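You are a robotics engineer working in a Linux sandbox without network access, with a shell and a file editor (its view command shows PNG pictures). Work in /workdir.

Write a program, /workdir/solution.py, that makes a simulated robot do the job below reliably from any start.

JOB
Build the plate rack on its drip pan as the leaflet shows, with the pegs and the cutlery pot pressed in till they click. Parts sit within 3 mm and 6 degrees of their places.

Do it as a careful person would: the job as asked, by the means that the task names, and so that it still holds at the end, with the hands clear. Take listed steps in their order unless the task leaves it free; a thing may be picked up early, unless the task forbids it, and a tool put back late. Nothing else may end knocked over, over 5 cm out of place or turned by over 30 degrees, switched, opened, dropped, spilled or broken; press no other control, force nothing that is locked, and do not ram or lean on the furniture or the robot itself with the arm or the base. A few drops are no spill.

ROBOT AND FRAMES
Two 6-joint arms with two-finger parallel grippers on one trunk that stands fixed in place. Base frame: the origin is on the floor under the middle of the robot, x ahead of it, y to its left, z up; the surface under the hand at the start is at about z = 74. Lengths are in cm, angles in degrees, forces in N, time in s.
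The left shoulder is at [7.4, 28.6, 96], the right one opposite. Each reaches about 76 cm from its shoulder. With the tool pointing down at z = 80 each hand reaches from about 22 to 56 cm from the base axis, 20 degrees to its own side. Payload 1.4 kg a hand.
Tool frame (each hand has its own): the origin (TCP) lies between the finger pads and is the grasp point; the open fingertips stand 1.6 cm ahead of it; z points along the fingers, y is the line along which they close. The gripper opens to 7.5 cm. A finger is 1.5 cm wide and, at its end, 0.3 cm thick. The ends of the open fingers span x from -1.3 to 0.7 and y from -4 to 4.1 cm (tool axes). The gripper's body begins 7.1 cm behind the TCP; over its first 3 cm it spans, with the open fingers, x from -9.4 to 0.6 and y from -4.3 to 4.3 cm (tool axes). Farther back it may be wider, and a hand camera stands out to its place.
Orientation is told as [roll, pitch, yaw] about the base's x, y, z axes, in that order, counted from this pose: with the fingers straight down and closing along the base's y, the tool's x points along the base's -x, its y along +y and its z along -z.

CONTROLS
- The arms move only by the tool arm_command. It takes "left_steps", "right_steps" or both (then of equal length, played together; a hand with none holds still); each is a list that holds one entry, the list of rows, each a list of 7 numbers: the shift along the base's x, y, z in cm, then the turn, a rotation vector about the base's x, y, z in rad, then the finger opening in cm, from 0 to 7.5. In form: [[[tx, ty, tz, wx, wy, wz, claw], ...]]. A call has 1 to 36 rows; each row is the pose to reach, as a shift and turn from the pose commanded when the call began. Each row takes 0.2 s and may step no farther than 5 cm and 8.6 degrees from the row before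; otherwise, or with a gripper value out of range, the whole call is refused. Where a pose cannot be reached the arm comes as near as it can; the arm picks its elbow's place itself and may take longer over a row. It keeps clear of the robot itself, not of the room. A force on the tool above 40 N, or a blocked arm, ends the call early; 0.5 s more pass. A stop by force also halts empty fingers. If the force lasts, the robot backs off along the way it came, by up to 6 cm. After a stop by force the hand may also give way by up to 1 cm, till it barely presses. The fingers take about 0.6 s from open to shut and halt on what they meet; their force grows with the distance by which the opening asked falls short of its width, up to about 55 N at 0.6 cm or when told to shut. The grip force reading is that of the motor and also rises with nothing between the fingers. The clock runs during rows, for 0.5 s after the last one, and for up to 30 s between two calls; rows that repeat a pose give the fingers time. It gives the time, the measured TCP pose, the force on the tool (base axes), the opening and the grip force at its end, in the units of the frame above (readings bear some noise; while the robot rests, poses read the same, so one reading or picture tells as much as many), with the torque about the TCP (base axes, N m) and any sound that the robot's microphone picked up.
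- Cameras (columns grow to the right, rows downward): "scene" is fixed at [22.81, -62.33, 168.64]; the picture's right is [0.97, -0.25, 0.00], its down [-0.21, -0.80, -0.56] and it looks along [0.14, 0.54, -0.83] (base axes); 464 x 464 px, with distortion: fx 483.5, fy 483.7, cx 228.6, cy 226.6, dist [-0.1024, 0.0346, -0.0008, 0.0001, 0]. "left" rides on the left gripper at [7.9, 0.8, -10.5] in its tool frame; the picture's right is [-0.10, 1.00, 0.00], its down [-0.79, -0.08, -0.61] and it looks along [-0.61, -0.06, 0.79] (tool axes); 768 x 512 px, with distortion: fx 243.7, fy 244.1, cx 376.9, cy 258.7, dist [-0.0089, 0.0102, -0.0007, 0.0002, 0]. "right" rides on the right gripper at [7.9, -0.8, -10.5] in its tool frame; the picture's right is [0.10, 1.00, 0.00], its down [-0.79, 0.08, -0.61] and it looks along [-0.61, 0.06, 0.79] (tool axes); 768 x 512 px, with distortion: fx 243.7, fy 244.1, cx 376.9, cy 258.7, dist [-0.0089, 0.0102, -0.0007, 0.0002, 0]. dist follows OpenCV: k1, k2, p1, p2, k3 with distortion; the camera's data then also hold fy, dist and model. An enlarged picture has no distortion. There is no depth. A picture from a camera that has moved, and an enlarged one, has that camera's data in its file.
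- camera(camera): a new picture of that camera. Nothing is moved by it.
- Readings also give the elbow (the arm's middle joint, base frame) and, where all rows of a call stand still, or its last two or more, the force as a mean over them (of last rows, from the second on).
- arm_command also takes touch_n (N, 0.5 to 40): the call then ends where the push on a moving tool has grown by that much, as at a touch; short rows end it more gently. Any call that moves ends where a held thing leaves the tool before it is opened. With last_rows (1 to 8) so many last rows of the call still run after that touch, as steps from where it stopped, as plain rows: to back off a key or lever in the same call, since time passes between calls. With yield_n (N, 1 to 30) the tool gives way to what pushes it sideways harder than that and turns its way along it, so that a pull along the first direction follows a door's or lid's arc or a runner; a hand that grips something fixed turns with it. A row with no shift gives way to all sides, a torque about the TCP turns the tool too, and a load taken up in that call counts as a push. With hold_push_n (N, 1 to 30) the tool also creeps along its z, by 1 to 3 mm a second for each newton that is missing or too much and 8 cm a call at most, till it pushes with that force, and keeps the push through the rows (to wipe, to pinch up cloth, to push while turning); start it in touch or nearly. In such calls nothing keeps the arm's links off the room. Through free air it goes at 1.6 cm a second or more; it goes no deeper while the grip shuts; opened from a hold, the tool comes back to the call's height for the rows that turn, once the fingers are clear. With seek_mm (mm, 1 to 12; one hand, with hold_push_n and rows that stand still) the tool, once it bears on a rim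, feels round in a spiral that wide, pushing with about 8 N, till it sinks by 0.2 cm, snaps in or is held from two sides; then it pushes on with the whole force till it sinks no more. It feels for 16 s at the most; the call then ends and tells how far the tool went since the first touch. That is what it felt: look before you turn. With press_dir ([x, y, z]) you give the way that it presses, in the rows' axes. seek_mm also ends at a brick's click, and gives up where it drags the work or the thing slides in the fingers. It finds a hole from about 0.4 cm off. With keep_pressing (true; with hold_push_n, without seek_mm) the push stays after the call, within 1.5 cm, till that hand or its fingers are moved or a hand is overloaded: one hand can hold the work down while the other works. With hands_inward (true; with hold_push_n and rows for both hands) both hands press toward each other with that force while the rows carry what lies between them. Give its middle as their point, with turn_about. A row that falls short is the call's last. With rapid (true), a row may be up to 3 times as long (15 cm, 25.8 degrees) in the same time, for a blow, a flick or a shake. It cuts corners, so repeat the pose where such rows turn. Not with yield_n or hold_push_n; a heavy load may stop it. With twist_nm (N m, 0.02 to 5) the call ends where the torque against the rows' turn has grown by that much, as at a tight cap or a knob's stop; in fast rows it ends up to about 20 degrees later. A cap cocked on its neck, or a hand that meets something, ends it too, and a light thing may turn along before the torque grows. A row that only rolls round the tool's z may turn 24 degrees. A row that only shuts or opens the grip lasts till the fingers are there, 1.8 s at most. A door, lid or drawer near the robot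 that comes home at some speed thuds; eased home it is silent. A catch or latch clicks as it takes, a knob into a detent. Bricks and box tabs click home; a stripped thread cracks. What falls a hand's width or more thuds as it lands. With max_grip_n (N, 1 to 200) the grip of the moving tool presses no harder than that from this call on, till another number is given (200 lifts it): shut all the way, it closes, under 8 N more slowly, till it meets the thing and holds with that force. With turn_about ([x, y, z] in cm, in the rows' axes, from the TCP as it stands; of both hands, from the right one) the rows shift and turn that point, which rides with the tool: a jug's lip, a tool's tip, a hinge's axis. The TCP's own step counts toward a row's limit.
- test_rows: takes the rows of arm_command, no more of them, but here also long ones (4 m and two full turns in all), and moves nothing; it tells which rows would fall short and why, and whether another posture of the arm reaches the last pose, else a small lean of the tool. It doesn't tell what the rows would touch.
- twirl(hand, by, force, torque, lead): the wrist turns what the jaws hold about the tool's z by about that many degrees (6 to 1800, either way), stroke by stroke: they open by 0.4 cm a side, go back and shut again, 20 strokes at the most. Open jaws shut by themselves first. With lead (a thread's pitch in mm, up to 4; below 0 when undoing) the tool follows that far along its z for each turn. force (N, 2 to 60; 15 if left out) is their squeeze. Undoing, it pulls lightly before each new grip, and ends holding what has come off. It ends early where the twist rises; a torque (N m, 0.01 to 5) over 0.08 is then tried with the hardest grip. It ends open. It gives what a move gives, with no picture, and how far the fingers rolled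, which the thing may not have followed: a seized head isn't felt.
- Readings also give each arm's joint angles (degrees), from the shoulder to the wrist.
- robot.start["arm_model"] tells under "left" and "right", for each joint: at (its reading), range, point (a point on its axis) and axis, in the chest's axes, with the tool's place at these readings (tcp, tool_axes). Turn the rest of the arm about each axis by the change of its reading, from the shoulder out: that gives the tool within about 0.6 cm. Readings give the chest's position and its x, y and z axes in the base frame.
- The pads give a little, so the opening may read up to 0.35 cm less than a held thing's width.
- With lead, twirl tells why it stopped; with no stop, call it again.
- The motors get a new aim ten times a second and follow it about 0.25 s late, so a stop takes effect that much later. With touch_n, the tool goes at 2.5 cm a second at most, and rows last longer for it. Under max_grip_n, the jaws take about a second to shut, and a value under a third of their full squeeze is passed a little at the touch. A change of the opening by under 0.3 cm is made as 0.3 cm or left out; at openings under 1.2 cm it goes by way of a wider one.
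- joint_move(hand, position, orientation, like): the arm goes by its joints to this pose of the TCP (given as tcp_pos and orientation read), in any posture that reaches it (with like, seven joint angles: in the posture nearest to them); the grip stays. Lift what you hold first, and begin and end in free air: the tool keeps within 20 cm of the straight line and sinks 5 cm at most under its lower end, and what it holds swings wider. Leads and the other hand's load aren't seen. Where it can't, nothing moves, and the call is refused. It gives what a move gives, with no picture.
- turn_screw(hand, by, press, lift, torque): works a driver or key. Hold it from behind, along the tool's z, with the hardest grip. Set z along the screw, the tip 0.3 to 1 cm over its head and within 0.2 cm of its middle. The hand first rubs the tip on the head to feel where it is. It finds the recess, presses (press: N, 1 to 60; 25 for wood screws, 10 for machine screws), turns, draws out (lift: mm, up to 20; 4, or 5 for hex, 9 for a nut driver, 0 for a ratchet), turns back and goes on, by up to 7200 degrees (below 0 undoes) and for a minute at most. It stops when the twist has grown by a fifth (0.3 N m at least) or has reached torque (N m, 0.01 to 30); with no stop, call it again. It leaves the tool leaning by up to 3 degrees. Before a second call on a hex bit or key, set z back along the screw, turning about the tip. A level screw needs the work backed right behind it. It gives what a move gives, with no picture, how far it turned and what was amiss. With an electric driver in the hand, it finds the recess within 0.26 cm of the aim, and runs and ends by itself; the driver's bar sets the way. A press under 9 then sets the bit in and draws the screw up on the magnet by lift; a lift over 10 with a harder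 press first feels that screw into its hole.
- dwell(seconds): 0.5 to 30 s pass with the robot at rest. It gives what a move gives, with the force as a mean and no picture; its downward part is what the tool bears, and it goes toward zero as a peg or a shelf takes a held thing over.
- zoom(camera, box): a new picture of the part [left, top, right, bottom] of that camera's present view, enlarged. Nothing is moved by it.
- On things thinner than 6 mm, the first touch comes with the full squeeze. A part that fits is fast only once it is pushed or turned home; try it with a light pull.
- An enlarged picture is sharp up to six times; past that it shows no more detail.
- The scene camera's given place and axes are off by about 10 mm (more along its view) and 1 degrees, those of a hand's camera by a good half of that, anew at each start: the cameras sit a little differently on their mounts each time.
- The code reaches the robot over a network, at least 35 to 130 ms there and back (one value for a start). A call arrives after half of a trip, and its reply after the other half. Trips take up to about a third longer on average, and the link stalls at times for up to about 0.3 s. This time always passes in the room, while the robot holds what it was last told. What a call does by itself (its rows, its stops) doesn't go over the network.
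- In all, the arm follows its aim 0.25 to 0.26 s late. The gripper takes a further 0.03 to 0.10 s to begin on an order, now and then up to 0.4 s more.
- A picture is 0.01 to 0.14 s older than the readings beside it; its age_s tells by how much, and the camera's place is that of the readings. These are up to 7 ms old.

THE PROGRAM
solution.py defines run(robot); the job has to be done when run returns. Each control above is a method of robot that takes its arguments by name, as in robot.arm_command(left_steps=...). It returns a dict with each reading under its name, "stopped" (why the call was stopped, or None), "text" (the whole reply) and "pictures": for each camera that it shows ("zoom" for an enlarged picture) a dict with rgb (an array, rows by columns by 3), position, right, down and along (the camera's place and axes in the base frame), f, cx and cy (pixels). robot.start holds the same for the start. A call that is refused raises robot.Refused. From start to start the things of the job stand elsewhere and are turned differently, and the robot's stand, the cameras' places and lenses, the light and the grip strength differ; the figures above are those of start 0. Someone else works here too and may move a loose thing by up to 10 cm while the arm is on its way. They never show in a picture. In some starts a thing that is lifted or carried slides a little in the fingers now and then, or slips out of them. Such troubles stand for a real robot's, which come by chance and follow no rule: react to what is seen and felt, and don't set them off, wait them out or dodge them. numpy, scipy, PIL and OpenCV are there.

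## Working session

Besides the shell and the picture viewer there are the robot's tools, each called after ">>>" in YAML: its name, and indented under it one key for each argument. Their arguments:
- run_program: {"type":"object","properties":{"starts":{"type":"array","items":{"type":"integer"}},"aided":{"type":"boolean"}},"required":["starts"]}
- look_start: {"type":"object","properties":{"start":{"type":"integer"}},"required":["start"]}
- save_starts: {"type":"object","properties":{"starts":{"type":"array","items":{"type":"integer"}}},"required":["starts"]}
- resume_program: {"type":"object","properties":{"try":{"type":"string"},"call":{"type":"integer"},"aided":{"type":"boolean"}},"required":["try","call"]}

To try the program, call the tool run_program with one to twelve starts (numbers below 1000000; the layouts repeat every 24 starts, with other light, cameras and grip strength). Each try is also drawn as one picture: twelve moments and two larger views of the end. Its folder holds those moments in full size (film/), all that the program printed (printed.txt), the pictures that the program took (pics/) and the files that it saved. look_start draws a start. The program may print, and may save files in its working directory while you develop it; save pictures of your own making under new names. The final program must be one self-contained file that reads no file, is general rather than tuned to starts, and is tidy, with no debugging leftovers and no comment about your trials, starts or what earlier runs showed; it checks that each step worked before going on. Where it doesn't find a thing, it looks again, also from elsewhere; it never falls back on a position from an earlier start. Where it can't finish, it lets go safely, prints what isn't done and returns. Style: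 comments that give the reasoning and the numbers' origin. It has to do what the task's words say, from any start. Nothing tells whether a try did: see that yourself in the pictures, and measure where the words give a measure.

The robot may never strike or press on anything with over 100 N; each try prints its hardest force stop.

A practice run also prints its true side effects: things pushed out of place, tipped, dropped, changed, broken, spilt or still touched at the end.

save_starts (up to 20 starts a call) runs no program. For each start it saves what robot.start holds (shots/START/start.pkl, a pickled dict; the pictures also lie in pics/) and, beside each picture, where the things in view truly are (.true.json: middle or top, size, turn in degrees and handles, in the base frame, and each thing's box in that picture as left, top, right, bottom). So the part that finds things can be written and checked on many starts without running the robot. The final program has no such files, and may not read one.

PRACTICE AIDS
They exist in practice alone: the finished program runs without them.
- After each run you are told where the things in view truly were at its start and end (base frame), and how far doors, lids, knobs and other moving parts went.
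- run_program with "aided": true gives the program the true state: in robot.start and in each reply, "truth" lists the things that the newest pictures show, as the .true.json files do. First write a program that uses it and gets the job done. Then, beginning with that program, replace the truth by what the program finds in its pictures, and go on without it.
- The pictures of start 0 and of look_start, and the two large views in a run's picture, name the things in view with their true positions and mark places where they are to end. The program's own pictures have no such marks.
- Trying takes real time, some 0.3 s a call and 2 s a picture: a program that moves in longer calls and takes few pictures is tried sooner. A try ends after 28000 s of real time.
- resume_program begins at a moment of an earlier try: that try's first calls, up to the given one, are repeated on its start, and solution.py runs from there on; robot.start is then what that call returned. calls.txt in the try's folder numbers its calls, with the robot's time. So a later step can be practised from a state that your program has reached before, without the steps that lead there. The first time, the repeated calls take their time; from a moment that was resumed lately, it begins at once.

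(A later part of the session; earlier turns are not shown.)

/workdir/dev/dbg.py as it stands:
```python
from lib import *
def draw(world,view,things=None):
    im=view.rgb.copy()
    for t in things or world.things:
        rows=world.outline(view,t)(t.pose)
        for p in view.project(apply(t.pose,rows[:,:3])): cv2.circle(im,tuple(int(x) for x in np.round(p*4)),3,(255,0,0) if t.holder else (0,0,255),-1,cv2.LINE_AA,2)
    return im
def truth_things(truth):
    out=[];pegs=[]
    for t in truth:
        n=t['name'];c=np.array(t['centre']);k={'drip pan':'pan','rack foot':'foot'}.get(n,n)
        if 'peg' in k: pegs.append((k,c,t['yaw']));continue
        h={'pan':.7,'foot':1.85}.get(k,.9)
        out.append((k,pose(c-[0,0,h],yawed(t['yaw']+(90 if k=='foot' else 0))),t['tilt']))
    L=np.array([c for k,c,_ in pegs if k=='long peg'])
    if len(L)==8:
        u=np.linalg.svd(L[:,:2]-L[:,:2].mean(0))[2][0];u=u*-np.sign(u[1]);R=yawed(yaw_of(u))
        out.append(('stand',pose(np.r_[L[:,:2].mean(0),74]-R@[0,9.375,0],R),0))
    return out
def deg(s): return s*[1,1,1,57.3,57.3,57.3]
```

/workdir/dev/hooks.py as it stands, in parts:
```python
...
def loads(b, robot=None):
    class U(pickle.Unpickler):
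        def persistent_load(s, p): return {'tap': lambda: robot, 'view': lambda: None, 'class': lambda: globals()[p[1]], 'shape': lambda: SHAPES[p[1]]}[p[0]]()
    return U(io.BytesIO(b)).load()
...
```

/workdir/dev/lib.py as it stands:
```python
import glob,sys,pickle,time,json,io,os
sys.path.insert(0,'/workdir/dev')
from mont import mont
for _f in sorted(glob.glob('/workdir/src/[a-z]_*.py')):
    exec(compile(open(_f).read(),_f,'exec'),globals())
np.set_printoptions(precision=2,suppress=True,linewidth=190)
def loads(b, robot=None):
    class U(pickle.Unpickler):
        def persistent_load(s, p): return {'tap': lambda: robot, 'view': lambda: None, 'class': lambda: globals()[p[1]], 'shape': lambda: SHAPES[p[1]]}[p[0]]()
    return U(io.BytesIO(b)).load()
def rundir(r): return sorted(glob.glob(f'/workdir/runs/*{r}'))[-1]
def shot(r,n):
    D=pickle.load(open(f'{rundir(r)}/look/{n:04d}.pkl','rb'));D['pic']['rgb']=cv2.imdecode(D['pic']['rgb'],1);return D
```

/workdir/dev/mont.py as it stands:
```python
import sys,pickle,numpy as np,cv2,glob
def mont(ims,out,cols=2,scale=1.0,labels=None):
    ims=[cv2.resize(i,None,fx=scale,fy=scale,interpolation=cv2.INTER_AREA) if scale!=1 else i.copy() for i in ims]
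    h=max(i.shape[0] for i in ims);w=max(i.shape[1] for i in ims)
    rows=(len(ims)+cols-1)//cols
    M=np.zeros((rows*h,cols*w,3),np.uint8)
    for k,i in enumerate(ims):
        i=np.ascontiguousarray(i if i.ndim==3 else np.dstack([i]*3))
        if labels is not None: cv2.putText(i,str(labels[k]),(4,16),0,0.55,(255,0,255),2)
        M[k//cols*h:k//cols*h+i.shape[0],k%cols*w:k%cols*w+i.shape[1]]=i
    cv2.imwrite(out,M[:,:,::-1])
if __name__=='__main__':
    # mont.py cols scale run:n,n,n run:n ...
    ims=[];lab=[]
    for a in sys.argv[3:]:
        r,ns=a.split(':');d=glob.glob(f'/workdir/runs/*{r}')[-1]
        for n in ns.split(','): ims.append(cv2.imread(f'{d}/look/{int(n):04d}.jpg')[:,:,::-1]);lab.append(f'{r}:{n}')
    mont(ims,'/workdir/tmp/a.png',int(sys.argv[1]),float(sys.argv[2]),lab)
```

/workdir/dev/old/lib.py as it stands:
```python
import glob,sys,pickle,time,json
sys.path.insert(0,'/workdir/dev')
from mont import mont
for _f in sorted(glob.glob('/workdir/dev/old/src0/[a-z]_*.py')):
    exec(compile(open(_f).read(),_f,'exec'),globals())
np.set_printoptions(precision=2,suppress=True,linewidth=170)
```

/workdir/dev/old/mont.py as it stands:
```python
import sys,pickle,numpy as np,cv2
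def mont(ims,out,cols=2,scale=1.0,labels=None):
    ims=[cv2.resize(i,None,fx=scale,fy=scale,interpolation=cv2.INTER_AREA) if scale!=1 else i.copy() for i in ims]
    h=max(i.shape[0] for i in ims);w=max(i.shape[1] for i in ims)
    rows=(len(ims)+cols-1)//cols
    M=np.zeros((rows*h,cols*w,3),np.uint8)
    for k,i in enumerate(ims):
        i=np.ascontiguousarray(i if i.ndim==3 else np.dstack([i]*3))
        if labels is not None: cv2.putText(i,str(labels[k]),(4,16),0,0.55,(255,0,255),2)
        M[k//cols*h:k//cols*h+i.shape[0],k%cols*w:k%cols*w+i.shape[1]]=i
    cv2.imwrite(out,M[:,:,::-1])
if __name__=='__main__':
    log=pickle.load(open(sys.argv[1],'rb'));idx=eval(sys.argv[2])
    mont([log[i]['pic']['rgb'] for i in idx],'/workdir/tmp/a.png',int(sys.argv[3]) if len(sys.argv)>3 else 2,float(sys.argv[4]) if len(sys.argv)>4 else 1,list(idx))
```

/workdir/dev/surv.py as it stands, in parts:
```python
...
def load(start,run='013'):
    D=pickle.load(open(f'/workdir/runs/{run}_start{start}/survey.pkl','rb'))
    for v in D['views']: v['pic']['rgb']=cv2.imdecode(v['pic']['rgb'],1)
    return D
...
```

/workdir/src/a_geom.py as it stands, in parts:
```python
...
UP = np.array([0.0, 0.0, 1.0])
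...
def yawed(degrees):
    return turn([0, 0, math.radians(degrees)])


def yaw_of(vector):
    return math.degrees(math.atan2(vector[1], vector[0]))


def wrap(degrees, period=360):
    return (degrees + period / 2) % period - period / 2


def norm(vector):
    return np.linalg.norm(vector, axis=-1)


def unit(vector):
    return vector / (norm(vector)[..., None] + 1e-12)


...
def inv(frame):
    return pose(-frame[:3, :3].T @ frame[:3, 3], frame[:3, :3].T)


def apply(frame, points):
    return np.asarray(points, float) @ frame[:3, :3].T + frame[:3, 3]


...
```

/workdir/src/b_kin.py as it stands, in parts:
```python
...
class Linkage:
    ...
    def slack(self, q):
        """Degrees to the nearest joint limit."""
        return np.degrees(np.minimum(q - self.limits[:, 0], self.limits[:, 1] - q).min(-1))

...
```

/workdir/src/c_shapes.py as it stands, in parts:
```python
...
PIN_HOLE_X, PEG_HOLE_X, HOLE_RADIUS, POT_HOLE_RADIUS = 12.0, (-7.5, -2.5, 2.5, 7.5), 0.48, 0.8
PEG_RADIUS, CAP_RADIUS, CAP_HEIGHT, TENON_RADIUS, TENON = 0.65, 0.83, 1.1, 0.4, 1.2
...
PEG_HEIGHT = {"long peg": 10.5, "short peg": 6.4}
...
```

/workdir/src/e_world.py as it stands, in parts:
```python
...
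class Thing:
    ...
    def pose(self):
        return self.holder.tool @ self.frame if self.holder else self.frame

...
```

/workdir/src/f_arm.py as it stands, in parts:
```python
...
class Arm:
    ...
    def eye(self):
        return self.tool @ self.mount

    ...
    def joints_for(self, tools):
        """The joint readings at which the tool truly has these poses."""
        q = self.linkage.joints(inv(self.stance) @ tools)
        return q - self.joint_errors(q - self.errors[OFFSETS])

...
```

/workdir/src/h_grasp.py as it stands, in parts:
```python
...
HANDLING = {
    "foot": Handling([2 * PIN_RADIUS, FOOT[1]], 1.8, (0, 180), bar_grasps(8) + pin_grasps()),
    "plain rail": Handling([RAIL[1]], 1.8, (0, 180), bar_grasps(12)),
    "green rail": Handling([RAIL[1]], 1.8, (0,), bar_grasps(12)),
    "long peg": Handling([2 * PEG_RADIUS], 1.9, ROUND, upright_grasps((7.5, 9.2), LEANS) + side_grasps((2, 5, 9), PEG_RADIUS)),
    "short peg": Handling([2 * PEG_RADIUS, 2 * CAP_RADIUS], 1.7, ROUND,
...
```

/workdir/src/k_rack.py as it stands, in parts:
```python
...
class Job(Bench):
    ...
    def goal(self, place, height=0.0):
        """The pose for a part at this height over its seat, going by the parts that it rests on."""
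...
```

```bash
cd /workdir && cat > tmp/t1.py <<'E'
import sys;sys.path.insert(0,'/workdir/dev')
from dbg import *
job=loads(open('/workdir/runs/016_start0/snap/0336_fetch.pkl','rb').read())
for t in job.world.things: print(t.kind,t.frame[:3,3],t.frame[:3,2],yaw_of(t.frame[:,0]))
pot=job.kit[7];how=HANDLING['pot']
for arm in job.arms:
    tools=pot.frame@how.spins@how.grasps[:,None]
    within=(tools[...,2,2]<-.3)&(abs(tools[...,2,1])<.4)
    q=arm.joints_for(tools[within]);sl=arm.linkage.slack(q);print(arm.side,arm.linkage.base,within.sum(),np.sort(sl)[-10:])
    i=sl.argmax();print(np.degrees(q[i]),np.degrees(arm.linkage.limits.T),tools[within][i])
E
python tmp/t1.py
```

```text
pan [32.77  5.03 74.06] [-0. -0.  1.] -1.7339477352957169
stand [ 35.31 -31.07  73.94] [0. 0. 1.] -90.16644612016337
green rail [32.61 -1.75 76.64] [ 0. -0.  1.] -1.841832140158035
plain rail [33.06 11.89 76.59] [0. 0. 1.] -1.800916628542232
plain rail [32.85  5.   76.61] [0. 0. 1.] -1.7095793237206212
foot [20.82  5.36 74.43] [ 0.04 -0.    1.  ] 88.16840394080754
foot [44.75  4.66 74.38] [-0.   -0.01  1.  ] 88.56427499450011
pot [ 60.92 -32.33  76.83] [-0.92 -0.39 -0.  ] 106.67353921216012
left [ 5.98 30.   96.01] 190 [-8.99 -8.99 -8.99 -8.99 -8.98 -8.98 -8.98 -8.98 -8.98 -8.98]
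[-53.94  88.54  13.38  49.99  35.33 -80.83] [[-173.    -88.     22.37  -88.    -88.   -118.  ]
 [ 148.    118.    175.     88.     88.    118.  ]] [[ -0.59  -0.37   0.71  58.9 ]
 [ -0.5    0.87   0.03 -33.2 ]
 [ -0.63  -0.34  -0.7   76.83]
 [  0.     0.     0.     1.  ]]
right [  5.98 -30.    96.01] 190 [66.21 66.56 66.6  67.64 70.72 71.06 71.5  71.67 72.77 73.29]
[ -6.86  44.71  96.15  10.11  10.13 -29.97] [[-148.    -88.     22.38  -88.    -88.   -118.  ]
 [ 173.    118.    175.     88.     88.    118.  ]] [[ -0.76  -0.39   0.52  54.95]
 [ -0.42   0.91   0.06 -34.9 ]
 [ -0.49  -0.17  -0.85  76.83]
 [  0.     0.     0.     1.  ]]
```

```bash
cd /workdir && python dev/mont.py 3 0.75 016_start3:412,418,422,425,461,500
```

```text
(no output)
```

View /workdir/tmp/a.png

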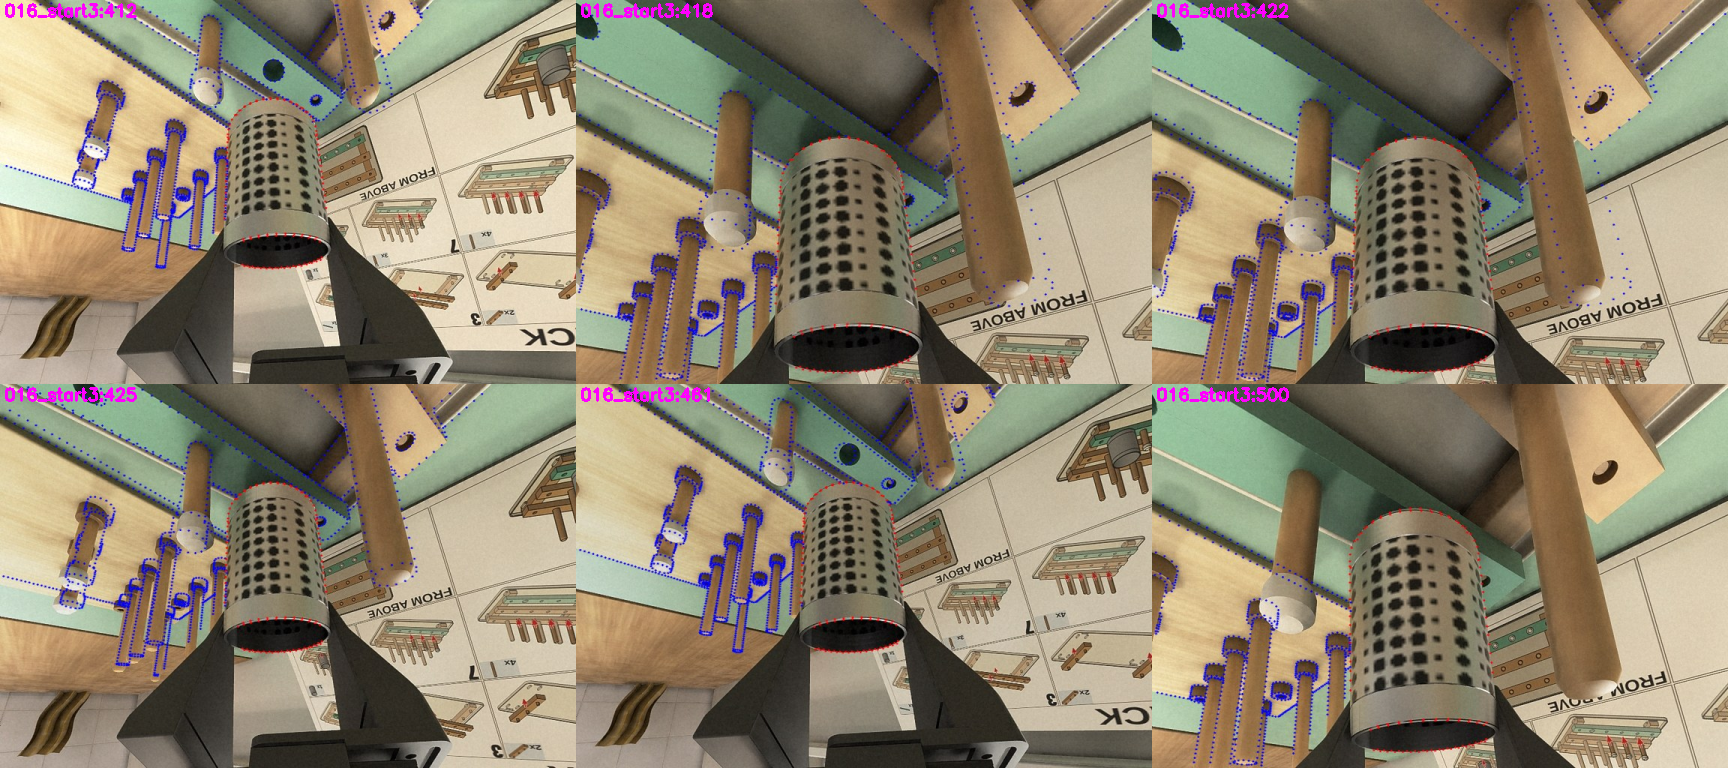

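```bash
cd /workdir && cat > tmp/t1.py <<'E'
import sys;sys.path.insert(0,'/workdir/dev')
from dbg import *
for r,n in(('016_start3',412),('016_start3',546),('016_start0',335)):
  try:
    D=shot(r,n)
  except Exception as e: print(e);continue
  for t in D['truth']:
    if np.array(t['centre'])[1]>-10: print(r,n,t['name'],t['centre'],t['yaw'],t['tilt'],t.get('size'))
E
python tmp/t1.py; dev/lg 016_start3 197 390 | grep -v "look\|steer" | cut -c1-150
```

```text
016_start3 412 drip pan [44.7, 2.4, 74.7] -170.0 0 [31.6, 22.2, 1.4]
016_start3 412 rack foot [56.6, 4.6, 76.2] 10.0 0 [2.4, 19.0, 3.7]
016_start3 412 rack foot [33.0, 0.3, 76.2] -170.0 0 [2.4, 19.0, 3.7]
016_start3 412 plain rail [43.7, 9.1, 77.5] 10.0 0 [28.0, 2.8, 1.8]
016_start3 412 plain rail [44.9, 2.5, 77.5] 10.0 0 [28.0, 2.8, 1.8]
016_start3 412 green rail [46.1, -4.3, 77.5] 10.0 0 [28.0, 2.8, 1.8]
016_start3 412 long peg [51.0, 10.4, 83.1] -49.0 1 [1.3, 1.3, 11.7]
016_start3 412 long peg [52.1, 3.7, 83.1] -48.0 2 [1.3, 1.3, 11.7]
016_start3 546 drip pan [44.7, 2.4, 74.7] -170.0 0 [31.6, 22.2, 1.4]
016_start3 546 rack foot [56.6, 4.6, 76.2] 10.0 0 [2.4, 19.0, 3.7]
016_start3 546 rack foot [33.0, 0.3, 76.2] -170.0 0 [2.4, 19.0, 3.7]
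016_start3 546 plain rail [43.7, 9.1, 77.5] 10.0 0 [28.0, 2.8, 1.8]
016_start3 546 plain rail [44.8, 2.4, 77.5] 10.0 0 [28.0, 2.8, 1.8]
016_start3 546 green rail [46.0, -4.3, 77.5] 10.0 0 [28.0, 2.8, 1.8]
016_start3 546 long peg [51.0, 10.4, 83.1] -49.0 1 [1.3, 1.3, 11.7]
016_start3 546 long peg [52.0, 3.9, 83.1] -47.0 3 [1.3, 1.3, 11.7]
[Errno 2] No such file or directory: '/workdir/runs/016_start0/look/0335.pkl'
   accept -> None [[0.12, 0.06, 0.03], [0.13, 0.02, 0.03]] tilt 0.0 F  
   fit -> None [[0.12, 0.06, 0.03], [0.13, 0.02, 0.03]] tilt 0.0 F  
[197] t259 fetch long peg in hole 4 of the back rail
[197] t259 choose long peg in hole 4 of the back rail
   choose -> (right long peg [0.  0.  7.5]z[ 0.    0.64 -0.77])  
[197] t259 pick right long peg [0.  0.  7.5]z[ 0.    0.64 -0.77]
   pick -> None inhand [ 0.05 -0.04  0.04  0.74  0.17  0.03] w 1.15 
   fetch -> long peg  cpu 5
[204] t272 fit long peg in hole 4 of the back rail long peg
   line_up -> None [[-0.03, -0.09, 1.43]] tilt 0.5 F [4.7 4.3 0.3] 
   lower -> False [[0.11, 0.03, 1.06]] tilt 0.6 F [0.2 2.  6.1] 
   back_off -> None [[0.19, 0.03, 1.61]] tilt 1.0 F [ 2.7  1.7 -1. ] 
   line_up -> None [[0.08, -0.04, 1.56]] tilt 0.2 F [ 1.   0.6 -1.4] 
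   lower -> False [[0.11, -0.03, 1.23]] tilt 0.1 F [2.2 2.4 3.1] 
   back_off -> None [[0.25, 0.05, 1.82]] tilt 0.2 F [ 2.5  2.8 -0.3] 
   line_up -> None [[-0.04, 0.1, 1.75]] tilt 0.3 F [-1.7 -2.4 -1.4] 
   lower -> False [[0.06, 0.19, 1.2]] tilt 0.5 F [0.9 1.1 5.7] 
   back_off -> None [[0.34, 0.36, 1.78]] tilt 0.9 F [-3.6 -2.   0.1] 
   line_up -> None [[0.03, -0.13, 1.45]] tilt 0.2 F [1.  0.2 0.6] 
   lower -> False [[0.24, -0.06, 1.19]] tilt 0.3 F [-5.  -2.8  4.8] 
   back_off -> None [[0.37, 0.08, 1.61]] tilt 0.4 F [2.5 1.7 0.7] 
   line_up -> None [[0.2, 0.05, 1.51]] tilt 0.2 F [-1.3 -1.8 -1.3] 
   lower -> False [[0.1, -0.04, 1.2]] tilt 0.1 F [2.2 1.  6.4] 
   back_off -> None [[0.12, -0.07, 1.6]] tilt 0.1 F [-0.2  0.8 -1.6] 
   line_up -> None [[-0.08, -0.21, 1.55]] tilt 0.1 F [3.  3.2 0.4] 
   lower -> False [[0.02, -0.04, 1.12]] tilt 0.6 F [-4.5 -3.1  5. ] 
   back_off -> None [[0.22, 0.03, 1.73]] tilt 0.8 F [-1.4 -0.8 -0.9] 
   line_up -> None [[0.06, -0.03, 1.7]] tilt 0.1 F [-4.4 -3.6 -0.6] 
   lower -> True [[-0.02, -0.03, 0.56]] tilt 0.5 F [-1.2 -0.2  7.2] 
  [284] push 7 miss [ 0.12  0.05  0.01 -0.02 -0.15  0.1 ] F [-0.6  0.4  9.5]
  [286] STOP/SOUND None ['heard: snap']
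  [286] push 12 miss [ 0.05 -0.03 -0.36 -0.25  0.2   0.17] F [ 0.4  1.2 11.1]
  [287] push 0 miss [-0.05  0.08  0.07  0.11  0.29  0.37] F [1.4 1.5 3.1]
   press -> True [[-0.1, 0.09, 0.06]] tilt 0.3 F [1.4 1.5 3.1] 
   fit -> None [[-0.1, 0.09, 0.06]] tilt 0.3 F  cpu 11
[289] t350 fetch long peg in hole 4 of the middle rail
[289] t350 choose long peg in hole 4 of the middle rail
   choose -> (right long peg [0.  0.  7.5]z[ 0.09  0.54 -0.84])  
[289] t350 pick right long peg [0.  0.  7.5]z[ 0.09  0.54 -0.84]
   pick -> None inhand [ 0.03  0.11 -0.26 -0.74  0.14  0.11] w 1.15 
   fetch -> long peg  
[298] t364 fit long peg in hole 4 of the middle rail long peg
   line_up -> None [[-0.11, -0.02, 1.61]] tilt 0.4 F [-0.2 -0.5 -0.4] 
   lower -> False [[0.03, 0.1, 1.28]] tilt 0.5 F [1.5 2.1 5.3] 
   back_off -> None [[0.11, 0.13, 1.61]] tilt 0.1 F [ 0.7 -0.1 -1.5] 
   line_up -> None [[-0.02, -0.09, 1.6]] tilt 0.1 F [ 3.7  1.6 -0.4] 
   lower -> False [[0.19, 0.06, 1.24]] tilt 0.5 F [0.4 0.1 3.5] 
   back_off -> None [[0.47, 0.18, 1.64]] tilt 0.9 F [ 0.2  0.4 -0.6] 
   line_up -> None [[-0.14, 0.04, 1.53]] tilt 0.2 F [ 2.7  0.8 -1.2] 
   lower -> False [[-0.03, 0.03, 1.18]] tilt 0.4 F [-6.3 -3.6  5. ] 
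   back_off -> None [[0.09, 0.11, 1.58]] tilt 0.7 F [-1.  -0.1 -1.4] 
   line_up -> None [[0.12, -0.02, 1.76]] tilt 0.3 F [-1.4 -2.   0.4] 
   lower -> False [[-0.01, -0.11, 1.14]] tilt 0.2 F [-0.2  0.2  9.8] 
   back_off -> None [[0.01, -0.12, 1.44]] tilt 0.3 F [-2.  -1.7 -0.1] 
   line_up -> None [[0.21, 0.06, 1.72]] tilt 0.1 F [-3.5 -1.7  0.3] 
   lower -> True [[-0.06, -0.04, 0.58]] tilt 0.2 F [-2.1 -0.7  8.5] 
  [358] push 7 miss [ 0.05 -0.03  0.01 -0.13 -0.18  0.24] F [-1.6 -1.3  8.7]
  [360] STOP/SOUND None ['heard: snap']
  [360] push 12 miss [-0.   -0.06 -0.42 -0.34  0.1   0.39] F [-2.4 -1.1  9.3]
  [361] push 0 miss [-0.01  0.02  0.08 -0.    0.04  0.32] F [-2.4 -1.9  1.5]
   press -> True [[-0.02, 0.02, 0.04]] tilt 0.0 F [-2.4 -1.9  1.5] 
   fit -> None [[-0.02, 0.02, 0.04]] tilt 0.0 F  cpu 12
[363] t428 fetch short peg in hole 3 of the front rail
[363] t428 choose short peg in hole 3 of the front rail
   choose -> (right short peg [0.  0.  5.9]z[ 0.    0.42 -0.91])  
[363] t428 pick right short peg [0.  0.  5.9]z[ 0.    0.42 -0.91]
   pick -> None inhand [-0.06 -0.09  0.01  0.74 -1.5   0.06] w 1.54 
   fetch -> short peg  
[372] t440 fit short peg in hole 3 of the front rail short peg
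   line_up -> None [[0.04, -0.06, 1.41]] tilt 0.0 F [-2.9 -1.5 -0.2] 
   lower -> True [[0.06, 0.04, 0.52]] tilt 0.3 F [0.  0.8 6.5] 
  [383] push 7 miss [ 0.08  0.08  0.01  0.06 -0.14  0.18] F [-3.1 -2.4  5.9]
  [385] push 12 miss [ 0.08  0.13 -0.1  -0.17 -0.08  0.18] F [-2.1 -1.4 11.4]
  [387] STOP/SOUND None ['heard: snap']
  [387] push 16 miss [ 0.08  0.03 -0.38 -0.22 -0.01  0.07] F [-0.3 -0.1 11.3]
  [388] push 0 miss [ 0.09  0.1   0.15  0.11 -0.18  0.  ] F [4.4 1.7 2.5]
   press -> True [[0.11, 0.12, 0.14]] tilt 0.2 F [4.4 1.7 2.5] 
   fit -> None [[0.11, 0.12, 0.14]] tilt 0.2 F  
[390] t463 fetch pot in hole 4 of the front rail
[390] t463 choose pot in hole 4 of the front rail
   choose -> (right pot [0.  0.  2.2]z[0.97 0.   0.26])  
[390] t463 pick right pot [0.  0.  2.2]z[0.97 0.   0.26]
```

```bash
cd /workdir && cat > tmp/t1.py <<'E'
import sys;sys.path.insert(0,'/workdir/dev')
from dbg import *
for d in sorted(glob.glob('/workdir/runs/01[0-9]_*')):
  f=d+'/calls.pkl'
  if not os.path.exists(f): continue
  C=pickle.load(open(f,'rb'));last={}
  for i,(name,k,o) in enumerate(C,1):
    T=o.get('truth') or []
    rails=[t for t in T if 'rail' in t['name'] and abs(t['centre'][2]-77.5)<.11]
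    for t in T:
      if 'peg' in t['name'] and (abs(t['centre'][2]-83.1)<.15 or abs(t['centre'][2]-81.0)<.15):
        for r in rails:
          l=(np.array(t['centre'])-r['centre'])@yawed(r['yaw'])
          h=np.argmin(abs(np.array(PEG_HOLE_X)-l[0]));e=l[:2]-[PEG_HOLE_X[h],0]
          if norm(e)<1:
            key=(t['name'],round(t['centre'][0]/2),round(t['centre'][1]/2));v=(t['tilt'])
            if last.get(key)!=v: print(os.path.basename(d),i,t['name'],t['centre'],'tilt',t['tilt'],'off',e)
            last[key]=v
E
python tmp/t1.py | head -70
```

```text
014_start1 316 long peg [43.5, 19.1, 83.2] tilt 1 off [-0.  0.]
014_start1 592 long peg [43.4, 19.2, 83.0] tilt 0 off [ 0.  -0.1]
014_start1 596 long peg [43.3, 14.0, 83.0] tilt 2 off [ 0.2 -0.2]
014_start1 599 long peg [43.4, 13.9, 83.1] tilt 1 off [0. 0.]
014_start1 886 long peg [43.3, 8.8, 83.0] tilt 2 off [ 0.1 -0.1]
014_start1 889 long peg [43.4, 8.8, 83.1] tilt 1 off [ 0.1 -0. ]
014_start2 383 long peg [51.8, 18.2, 83.0] tilt 2 off [ 0.  -0.2]
014_start2 385 long peg [51.6, 18.3, 83.1] tilt 3 off [-0.1 -0.3]
014_start2 386 long peg [51.8, 18.3, 83.1] tilt 2 off [-0.1 -0.1]
014_start2 408 long peg [51.8, 18.2, 83.1] tilt 1 off [ 0.  -0.1]
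014_start2 591 long peg [52.0, 18.3, 83.1] tilt 0 off [ 0.  -0.1]
014_start2 597 long peg [52.0, 13.1, 83.0] tilt 2 off [ 0.2 -0.1]
014_start2 599 long peg [52.0, 13.2, 83.0] tilt 1 off [ 0.1 -0.1]
014_start2 673 long peg [52.0, 8.2, 83.0] tilt 2 off [ 0.1 -0.1]
014_start2 675 long peg [52.0, 8.2, 83.0] tilt 0 off [ 0. -0.]
014_start2 676 long peg [52.0, 13.2, 83.1] tilt 0 off [0. 0.]
014_start4 320 long peg [50.8, 23.5, 83.0] tilt 1 off [-0.03 -0.04]
016_start0 248 long peg [40.0, 11.7, 83.0] tilt 2 off [-0.09 -0.04]
016_start0 249 long peg [39.9, 11.6, 83.1] tilt 3 off [-0.19 -0.14]
016_start0 250 long peg [40.0, 11.7, 83.1] tilt 2 off [-0.09 -0.04]
016_start0 278 long peg [40.0, 5.0, 83.0] tilt 2 off [-0.    0.16]
016_start0 279 long peg [40.0, 5.0, 83.0] tilt 1 off [-0.    0.16]
016_start0 299 long peg [40.0, 11.7, 83.1] tilt 1 off [-0.09 -0.04]
016_start0 312 long peg [40.0, 5.0, 83.0] tilt 0 off [-0.    0.16]
016_start3 286 long peg [50.9, 10.3, 83.1] tilt 3 off [-0.2  -0.07]
016_start3 288 long peg [50.9, 10.3, 83.1] tilt 2 off [-0.2  -0.07]
016_start3 320 long peg [51.0, 10.3, 83.1] tilt 2 off [-0.1  -0.09]
016_start3 346 long peg [51.0, 10.3, 83.1] tilt 1 off [-0.1  -0.09]
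016_start3 360 long peg [52.0, 3.7, 83.1] tilt 3 off [-0.3  -0.05]
016_start3 362 long peg [52.1, 3.7, 83.1] tilt 2 off [-0.2  -0.07]
016_start3 503 long peg [51.9, 3.9, 83.1] tilt 3 off [-0.25  0.24]
016_start7 432 long peg [57.7, 10.2, 83.0] tilt 4 off [-0.32 -0.23]
016_start7 434 long peg [57.7, 10.1, 83.1] tilt 3 off [-0.22 -0.21]
016_start7 449 long peg [57.7, 10.1, 83.1] tilt 2 off [-0.22 -0.21]
016_start7 463 long peg [57.0, 3.5, 83.1] tilt 1 off [0.13 0.1 ]
016_start7 536 long peg [57.1, 3.5, 83.1] tilt 1 off [0.03 0.09]
016_start8 418 long peg [57.6, 4.2, 83.0] tilt 1 off [-0.1  0.1]
016_start8 437 long peg [57.5, 4.1, 83.0] tilt 0 off [ 0. -0.]
016_start8 505 long peg [50.5, 3.9, 83.0] tilt 2 off [ 0.1 -0.2]
016_start8 532 long peg [50.6, 3.9, 83.1] tilt 1 off [ 0.1 -0.1]
```

```bash
cd /workdir && cat > dev/pegerr.py <<'E'
import sys;sys.path.insert(0,'/workdir/dev')
from dbg import *
r=sys.argv[1];a,b=map(int,sys.argv[2:4])
for f in sorted(glob.glob(rundir(r)+'/look/*.pkl')):
    n=int(f[-8:-4])
    if not a<=n<=b: continue
    D=pickle.load(open(f,'rb'));job=loads(D['post']);T=D['truth']
    held=[t for t in job.world.things if t.holder and 'peg' in t.kind]
    if not held: continue
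    p=held[0];H=PEG_HEIGHT[p.kind];c=apply(p.pose,(0,0,(H-TENON)/2))
    place=next(q for q in job.places if not q.thing);g=job.goal(place);rail=place.bases[0].thing
    tp=[t for t in T if t['name']==p.kind];tr=[t for t in T if t['name']==rail.kind]
    if not tp or not tr: continue
    tp=min(tp,key=lambda t:norm(t['centre']-c));tr=min(tr,key=lambda t:norm(t['centre']-rail.frame[:3,3]))
    yaw=tr['yaw']+(180 if abs(wrap(tr['yaw']-yaw_of(rail.frame[:,0])))>90 else 0)
    lt=(np.array(tp['centre'])-tr['centre'])@yawed(yaw)+[0,0,.89];le=apply(inv(rail.frame),c);h=apply(inv(rail.frame),g[:3,3])
    view=unit((p.pose[:3,3]-p.holder.eye[:3,3])*[1,1,0])@rail.frame[:3,:3];V=np.array([view,np.cross(UP,view),UP])
    print(n,'true',V@(lt-h),'tilt',tp['tilt'],'| est',V@(le-h),'axis',np.degrees(V@rail.frame[:3,:3].T@p.pose[:3,2])[:2],'| err',V@(le-lt),'load',round(norm(p.holder.load),1),'inhand',inv(p.frame)[:3,3],round(math.degrees(math.acos(-inv(p.frame)[2,2])),1))
E
python dev/pegerr.py 016_start3 290 362
```

```text
298 true [  1.98 -38.76   5.21] tilt 0 | est [  1.69 -38.65   5.23] axis [-1.74  0.79] | err [-0.29  0.11  0.02] load 0.0 inhand [0.03 0.11 7.24] 32.3
300 true [-0.15 -0.39 12.11] tilt 1 | est [-0.36 -0.53 12.29] axis [ 0.41 -0.37] | err [-0.21 -0.14  0.18] load 0.0 inhand [-0.01  0.03  7.23] 33.0
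302 true [ 0.39 -0.17  6.21] tilt 1 | est [ 0.23 -0.27  6.3 ] axis [0.8  0.12] | err [-0.16 -0.1   0.09] load 0.0 inhand [-0.13 -0.02  7.25] 33.8
304 true [ 0.23 -0.05  5.81] tilt 1 | est [ 0.17 -0.17  5.93] axis [0.73 0.36] | err [-0.06 -0.12  0.12] load 0.0 inhand [-0.23 -0.06  7.26] 34.6
306 true [0.15 0.01 5.81] tilt 0 | est [ 0.06 -0.09  5.91] axis [0.9  0.14] | err [-0.09 -0.1   0.1 ] load 0.0 inhand [-0.3  -0.09  7.25] 35.1
308 true [-0.23  0.17  6.01] tilt 1 | est [-0.21  0.1   6.06] axis [ 0.45 -0.27] | err [ 0.03 -0.07  0.05] load 0.0 inhand [-0.34 -0.11  7.24] 35.5
310 true [-0.09  0.19  6.21] tilt 1 | est [-0.07  0.05  6.26] axis [ 0.31 -0.02] | err [ 0.02 -0.14  0.05] load 0.0 inhand [-0.37 -0.12  7.23] 35.9
312 true [0.05 0.21 5.81] tilt 2 | est [ 0.02 -0.3   5.88] axis [0.23 0.25] | err [-0.03 -0.51  0.07] load 0.0 inhand [-0.4  -0.14  7.22] 36.2
313 true [0.05 0.21 5.81] tilt 2 | est [0.13 0.07 5.93] axis [0.46 0.16] | err [ 0.08 -0.14  0.12] load 0.0 inhand [-0.43 -0.15  7.22] 36.4
315 true [ 0.04 -0.15  6.01] tilt 2 | est [ 0.18 -0.18  6.09] axis [1.08 0.2 ] | err [ 0.14 -0.03  0.08] load 0.0 inhand [-0.55 -0.21  7.25] 37.2
317 true [-0.26 -0.05  6.21] tilt 3 | est [-0.06 -0.18  6.24] axis [0.66 0.27] | err [ 0.19 -0.12  0.03] load 0.0 inhand [-0.58 -0.23  7.25] 37.5
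319 true [-0.34  0.01  6.21] tilt 3 | est [-0.11 -0.1   6.21] axis [0.33 0.23] | err [ 0.23 -0.11  0.  ] load 0.0 inhand [-0.59 -0.23  7.24] 37.6
321 true [-0.34  0.01  6.21] tilt 4 | est [-0.07 -0.06  6.25] axis [0.03 0.01] | err [ 0.27 -0.07  0.04] load 0.0 inhand [-0.61 -0.24  7.24] 37.7
323 true [-0.12 -0.03  5.81] tilt 4 | est [ 0.14 -0.07  5.89] axis [-0.47 -0.02] | err [ 0.26 -0.03  0.08] load 0.0 inhand [-0.62 -0.25  7.24] 37.8
325 true [ 0.1  -0.07  6.11] tilt 5 | est [ 0.39 -0.23  6.25] axis [-0.88 -0.03] | err [ 0.29 -0.16  0.14] load 0.0 inhand [-0.62 -0.24  7.25] 37.9
326 true [ 0.09 -0.07  6.11] tilt 5 | est [ 0.25 -0.11  6.28] axis [-0.71 -0.25] | err [ 0.16 -0.04  0.17] load 0.0 inhand [-0.61 -0.23  7.25] 37.7
328 true [ 0.17 -0.13  6.41] tilt 5 | est [ 0.36 -0.14  6.56] axis [-0.66 -0.17] | err [ 0.19 -0.01  0.15] load 0.0 inhand [-0.61 -0.24  7.24] 37.8
330 true [-0.49 -0.02  5.81] tilt 4 | est [-0.2   0.01  5.9 ] axis [ 0.72 -0.25] | err [0.29 0.03 0.09] load 0.0 inhand [-0.64 -0.25  7.23] 38.2
332 true [-0.35  0.01  6.01] tilt 4 | est [-0.09  0.05  6.08] axis [ 0.22 -0.2 ] | err [0.25 0.04 0.07] load 0.0 inhand [-0.64 -0.25  7.22] 38.2
334 true [-0.37  0.15  6.11] tilt 4 | est [-0.08  0.1   6.18] axis [ 0.05 -0.16] | err [ 0.29 -0.04  0.07] load 0.0 inhand [-0.63 -0.25  7.21] 38.1
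337 true [-0.29  0.09  5.71] tilt 5 | est [-0.04  0.06  5.83] axis [-0.36  0.18] | err [ 0.24 -0.03  0.12] load 0.0 inhand [-0.63 -0.25  7.21] 38.2
339 true [-0.21  0.03  5.81] tilt 5 | est [-0.02  0.07  5.97] axis [-0.51  0.16] | err [0.18 0.04 0.16] load 0.0 inhand [-0.6  -0.24  7.19] 38.2
341 true [-0.1  -0.17  6.31] tilt 5 | est [ 0.14 -0.15  6.39] axis [-0.35  0.15] | err [0.24 0.02 0.08] load 0.0 inhand [-0.63 -0.25  7.19] 38.4
343 true [-0.38 -0.22  6.11] tilt 4 | est [-0.18 -0.26  6.14] axis [0.01 0.18] | err [ 0.2  -0.04  0.03] load 0.0 inhand [-0.63 -0.25  7.2 ] 38.3
345 true [-0.18 -0.11  6.61] tilt 5 | est [ 0.12 -0.11  6.64] axis [-0.44 -0.24] | err [ 0.3  -0.    0.03] load 0.0 inhand [-0.63 -0.25  7.21] 38.3
347 true [-0.18 -0.11  6.31] tilt 4 | est [ 0.07 -0.11  6.41] axis [-0.14 -0.24] | err [ 0.25 -0.    0.1 ] load 0.0 inhand [-0.63 -0.25  7.21] 38.3
349 true [-0.32 -0.13  5.71] tilt 4 | est [-0.1  -0.09  5.79] axis [-0.2  -0.03] | err [0.22 0.04 0.08] load 0.0 inhand [-0.63 -0.25  7.21] 38.2
351 true [-0.4  -0.07  5.71] tilt 4 | est [-0.18 -0.08  5.85] axis [ 0.32 -0.05] | err [ 0.23 -0.01  0.14] load 0.0 inhand [-0.63 -0.26  7.19] 38.7
353 true [-0.04 -0.09  6.31] tilt 4 | est [ 0.21 -0.09  6.37] axis [ 0.02 -0.04] | err [0.25 0.   0.06] load 0.0 inhand [-0.64 -0.26  7.2 ] 38.7
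357 true [-0.42  0.07  5.21] tilt 4 | est [-0.07 -0.01  5.23] axis [-0.   -0.07] | err [ 0.35 -0.08  0.02] load 0.0 inhand [-0.64 -0.26  7.24] 38.4
359 true [-0.34  0.01  5.11] tilt 4 | est [-0.06  0.01  5.07] axis [-0.49  0.12] | err [ 0.28 -0.   -0.04] load 4.8 inhand [-0.62 -0.26  7.31] 37.9
```

```bash
cd /workdir && cat tmp/big.py dev/relook.py; python dev/mont.py 3 0.8 016_start3:296,298,300,302,306,321
```

```text
import sys;sys.path.insert(0,'/workdir/dev')
from dbg import *
# big.py run n [scale] [l t r b]
run=sys.argv[1];sc=float(sys.argv[3]) if len(sys.argv)>3 else 2;ims=[]
for n in map(int,sys.argv[2].split(',')):
    D=shot(run,n);job=loads(D['post']);arm=[a for a in job.arms if a.side==D['side']][0]
    v=View(D['pic'],arm.eye);v.arm=arm;v.cover_gripper(arm.mount,arm.width,.2)
    l,t,r,b=map(int,sys.argv[4:8]) if len(sys.argv)>4 else (0,0,*v.size)
    M=np.float32([[sc,0,-l*sc+(sc-1)/2],[0,sc,-t*sc+(sc-1)/2]])
    o=cv2.warpAffine(v.rgb,M,(int((r-l)*sc),int((b-t)*sc)),flags=cv2.INTER_CUBIC)
    for th in job.world.things:
        rows=job.world.outline(v,th)(th.pose)
        for p in v.project(apply(th.pose,rows[:,:3])): cv2.circle(o,tuple(int(x) for x in np.round(M@np.r_[p,1])),1,(255,0,0) if th.holder else (0,0,255),-1)
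    ims.append(o)
mont(ims,'/workdir/tmp/a.png',1 if len(ims)==1 else 2,1,sys.argv[2].split(','))
from dbg import *
class Fake:
    def __init__(s): s.pic=None
    def zoom(s,**k): return {'pictures':{'zoom':s.pic}}
def relook(run,n,verbose=True):
    D=shot(run,n);robot=Fake();robot.pic=D['pic'];job=loads(D['pre'],robot);arm=[a for a in job.arms if a.side==D['side']][0]
    place=next((p for p in job.places if not p.thing),None);load=job.held(arm)
    def off(): return job.offsets(place,load).round(2).tolist() if load and place and load.kind==place.kind else ''
    see=World.see;pic=Arm.picture
    def see2(self,thing,view,astray=None,riders=()):
        ok=see(self,thing,view,astray,riders);f=thing.last_fit
        if f and verbose: print(f'   {"RK" if riders else thing.kind:10} {"+" if ok else "-"}{f.support*100:.0f}/{f.marks*100:.0f} n{len(f.met)}',deg(f.step),'sd',deg(np.sqrt(np.diag(f.cov))),off())
        return ok
    def pic2(self,box):
        v=pic(self,box);verbose and print('   picture',off());return v
    World.see=see2;Arm.picture=pic2
    a,k=loads(D['args']);watched=[t for t in job.world.things for w in (a[1] if len(a)>1 else ()) if t.kind==w.kind and norm(t.frame-w.frame).max()<1e-6]
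    verbose and print(n,'before',off());job.look(arm,a[0],watched,**k);World.see=see;Arm.picture=pic
    return job,arm
if __name__=='__main__':
    for n in sys.argv[2].split(','): relook(sys.argv[1],int(n))[ WARN:0@0.029] global loadsave.cpp:275 findDecoder imread_('/workdir/runs/016_start3/look/0296.jpg'): can't open/read file: check file path/integrity
Traceback (most recent call last):
  File "/workdir/dev/mont.py", line 17, in <module>
    for n in ns.split(','): ims.append(cv2.imread(f'{d}/look/{int(n):04d}.jpg')[:,:,::-1]);lab.append(f'{r}:{n}')
                                       ~~~~~~~~~~~~~~~~~~~~~~~~~~~~~~~~~~~~~~~~^^^^^^^^^^
TypeError: 'NoneType' object is not subscriptable
```

View /workdir/tmp/a.png

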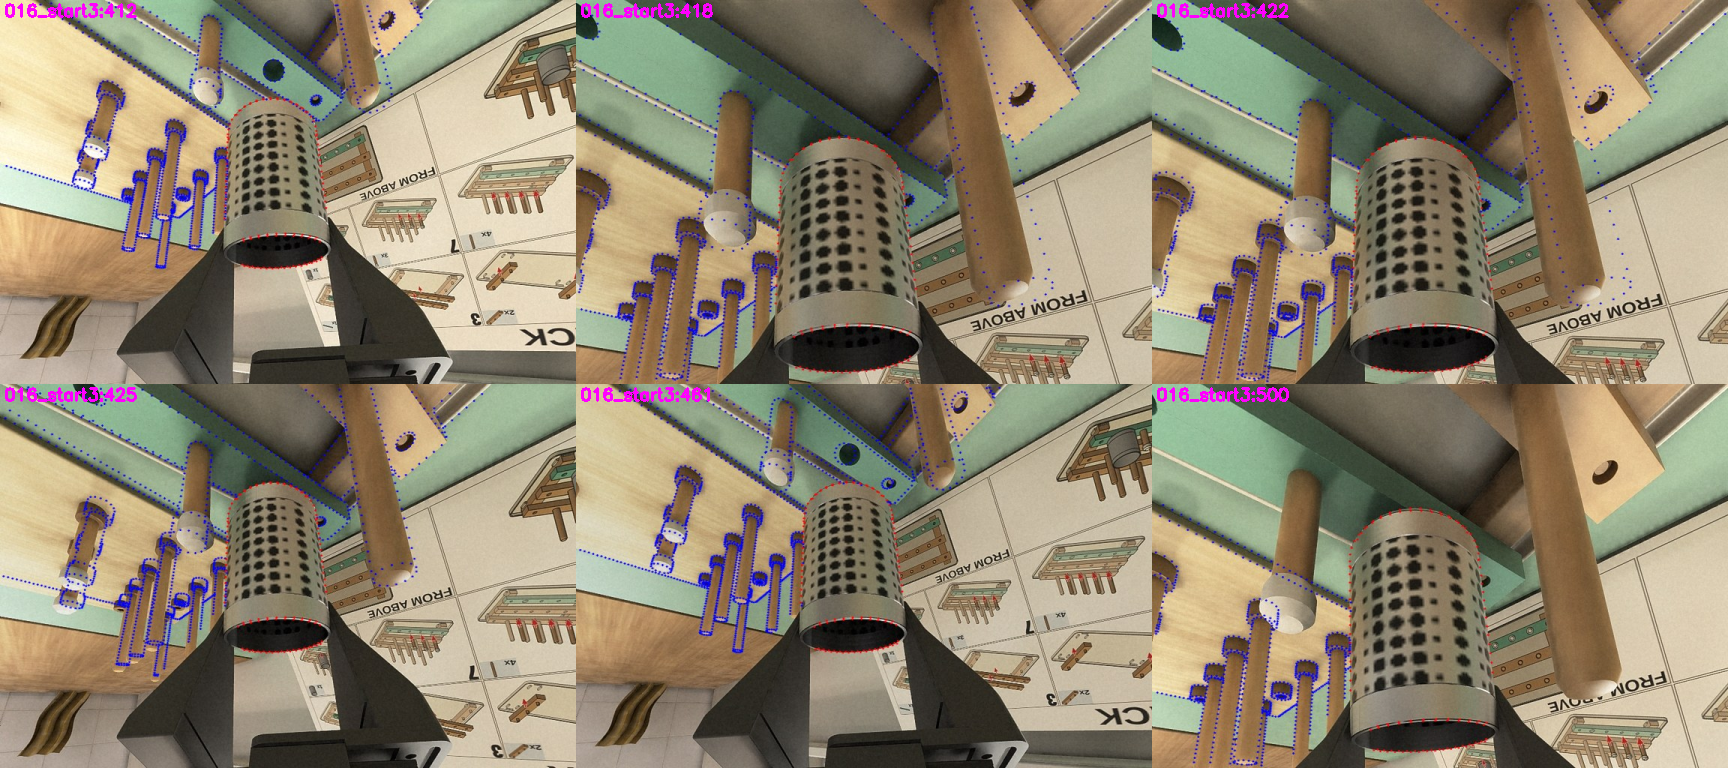

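```bash
cd /workdir && ls runs/016_start3/look | grep "029.*jpg"; python tmp/big.py 016_start3 298,302,310,321 2.2 190 90 590 512; python dev/relook.py 016_start3 302,304
```

```text
0291.jpg
0294.jpg
0298.jpg
302 before [[0.18, 0.02, 1.74]]
   picture [[0.2, -0.03, 1.67]]
   RK         +67/55 n538 [-0.06  0.09 -0.03 -0.17 -0.1   0.14] sd [0.02 0.02 0.03 0.11 0.11 0.09] [[0.23, -0.08, 1.69]]
   pan        -26/27 n45 [-0.02  0.11 -0.02  0.1   0.03  0.23] sd [0.04 0.03 0.04 0.08 0.09 0.11] [[0.23, -0.08, 1.69]]
   green rail +75/58 n83 [-0.04  0.06  0.05  0.02 -0.09  0.13] sd [0.03 0.02 0.04 0.36 0.16 0.09] [[0.25, -0.13, 1.65]]
   plain rail +76/78 n135 [-0.04  0.   -0.01 -0.01  0.03  0.05] sd [0.02 0.02 0.03 0.2  0.12 0.08] [[0.28, -0.13, 1.65]]
   plain rail +80/68 n193 [ 0.01 -0.   -0.06 -0.23 -0.17  0.  ] sd [0.02 0.03 0.03 0.13 0.09 0.1 ] [[0.28, -0.14, 1.67]]
   foot       +46/46 n69 [-0.03  0.06 -0.   -0.02 -0.02  0.01] sd [0.03 0.01 0.03 0.18 0.15 0.17] [[0.28, -0.15, 1.68]]
   long peg   +58/48 n54 [ 0.02  0.02 -0.01 -0.44  0.85 -0.42] sd [0.04 0.03 0.05 0.34 0.44 2.21] [[0.28, -0.14, 1.67]]
304 before [[0.12, 0.04, 1.41]]
   picture [[0.14, -0.01, 1.34]]
   RK         +68/55 n539 [-0.04  0.09  0.03 -0.05 -0.06  0.11] sd [0.02 0.02 0.02 0.11 0.11 0.09] [[0.16, -0.05, 1.32]]
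   pan        -25/25 n46 [-0.02  0.12 -0.    0.13  0.02  0.14] sd [0.04 0.03 0.04 0.08 0.08 0.1 ] [[0.16, -0.05, 1.32]]
   green rail +76/58 n84 [-0.02  0.05  0.04  0.05 -0.04  0.11] sd [0.03 0.02 0.04 0.34 0.15 0.08] [[0.18, -0.1, 1.29]]
   plain rail +76/76 n135 [-0.02  0.    0.01  0.01  0.02  0.06] sd [0.02 0.02 0.03 0.18 0.11 0.07] [[0.2, -0.11, 1.28]]
   plain rail +81/69 n192 [ 0.01  0.   -0.03 -0.11 -0.07  0.02] sd [0.02 0.03 0.03 0.13 0.08 0.09] [[0.19, -0.11, 1.29]]
   foot       +45/45 n71 [-0.03 -0.02  0.01 -0.06  0.   -0.04] sd [0.03 0.01 0.03 0.18 0.14 0.17] [[0.2, -0.1, 1.29]]
   long peg   +59/49 n53 [ 0.02  0.01 -0.01 -0.42  0.6  -0.05] sd [0.04 0.03 0.05 0.32 0.41 2.15] [[0.2, -0.1, 1.27]]
```

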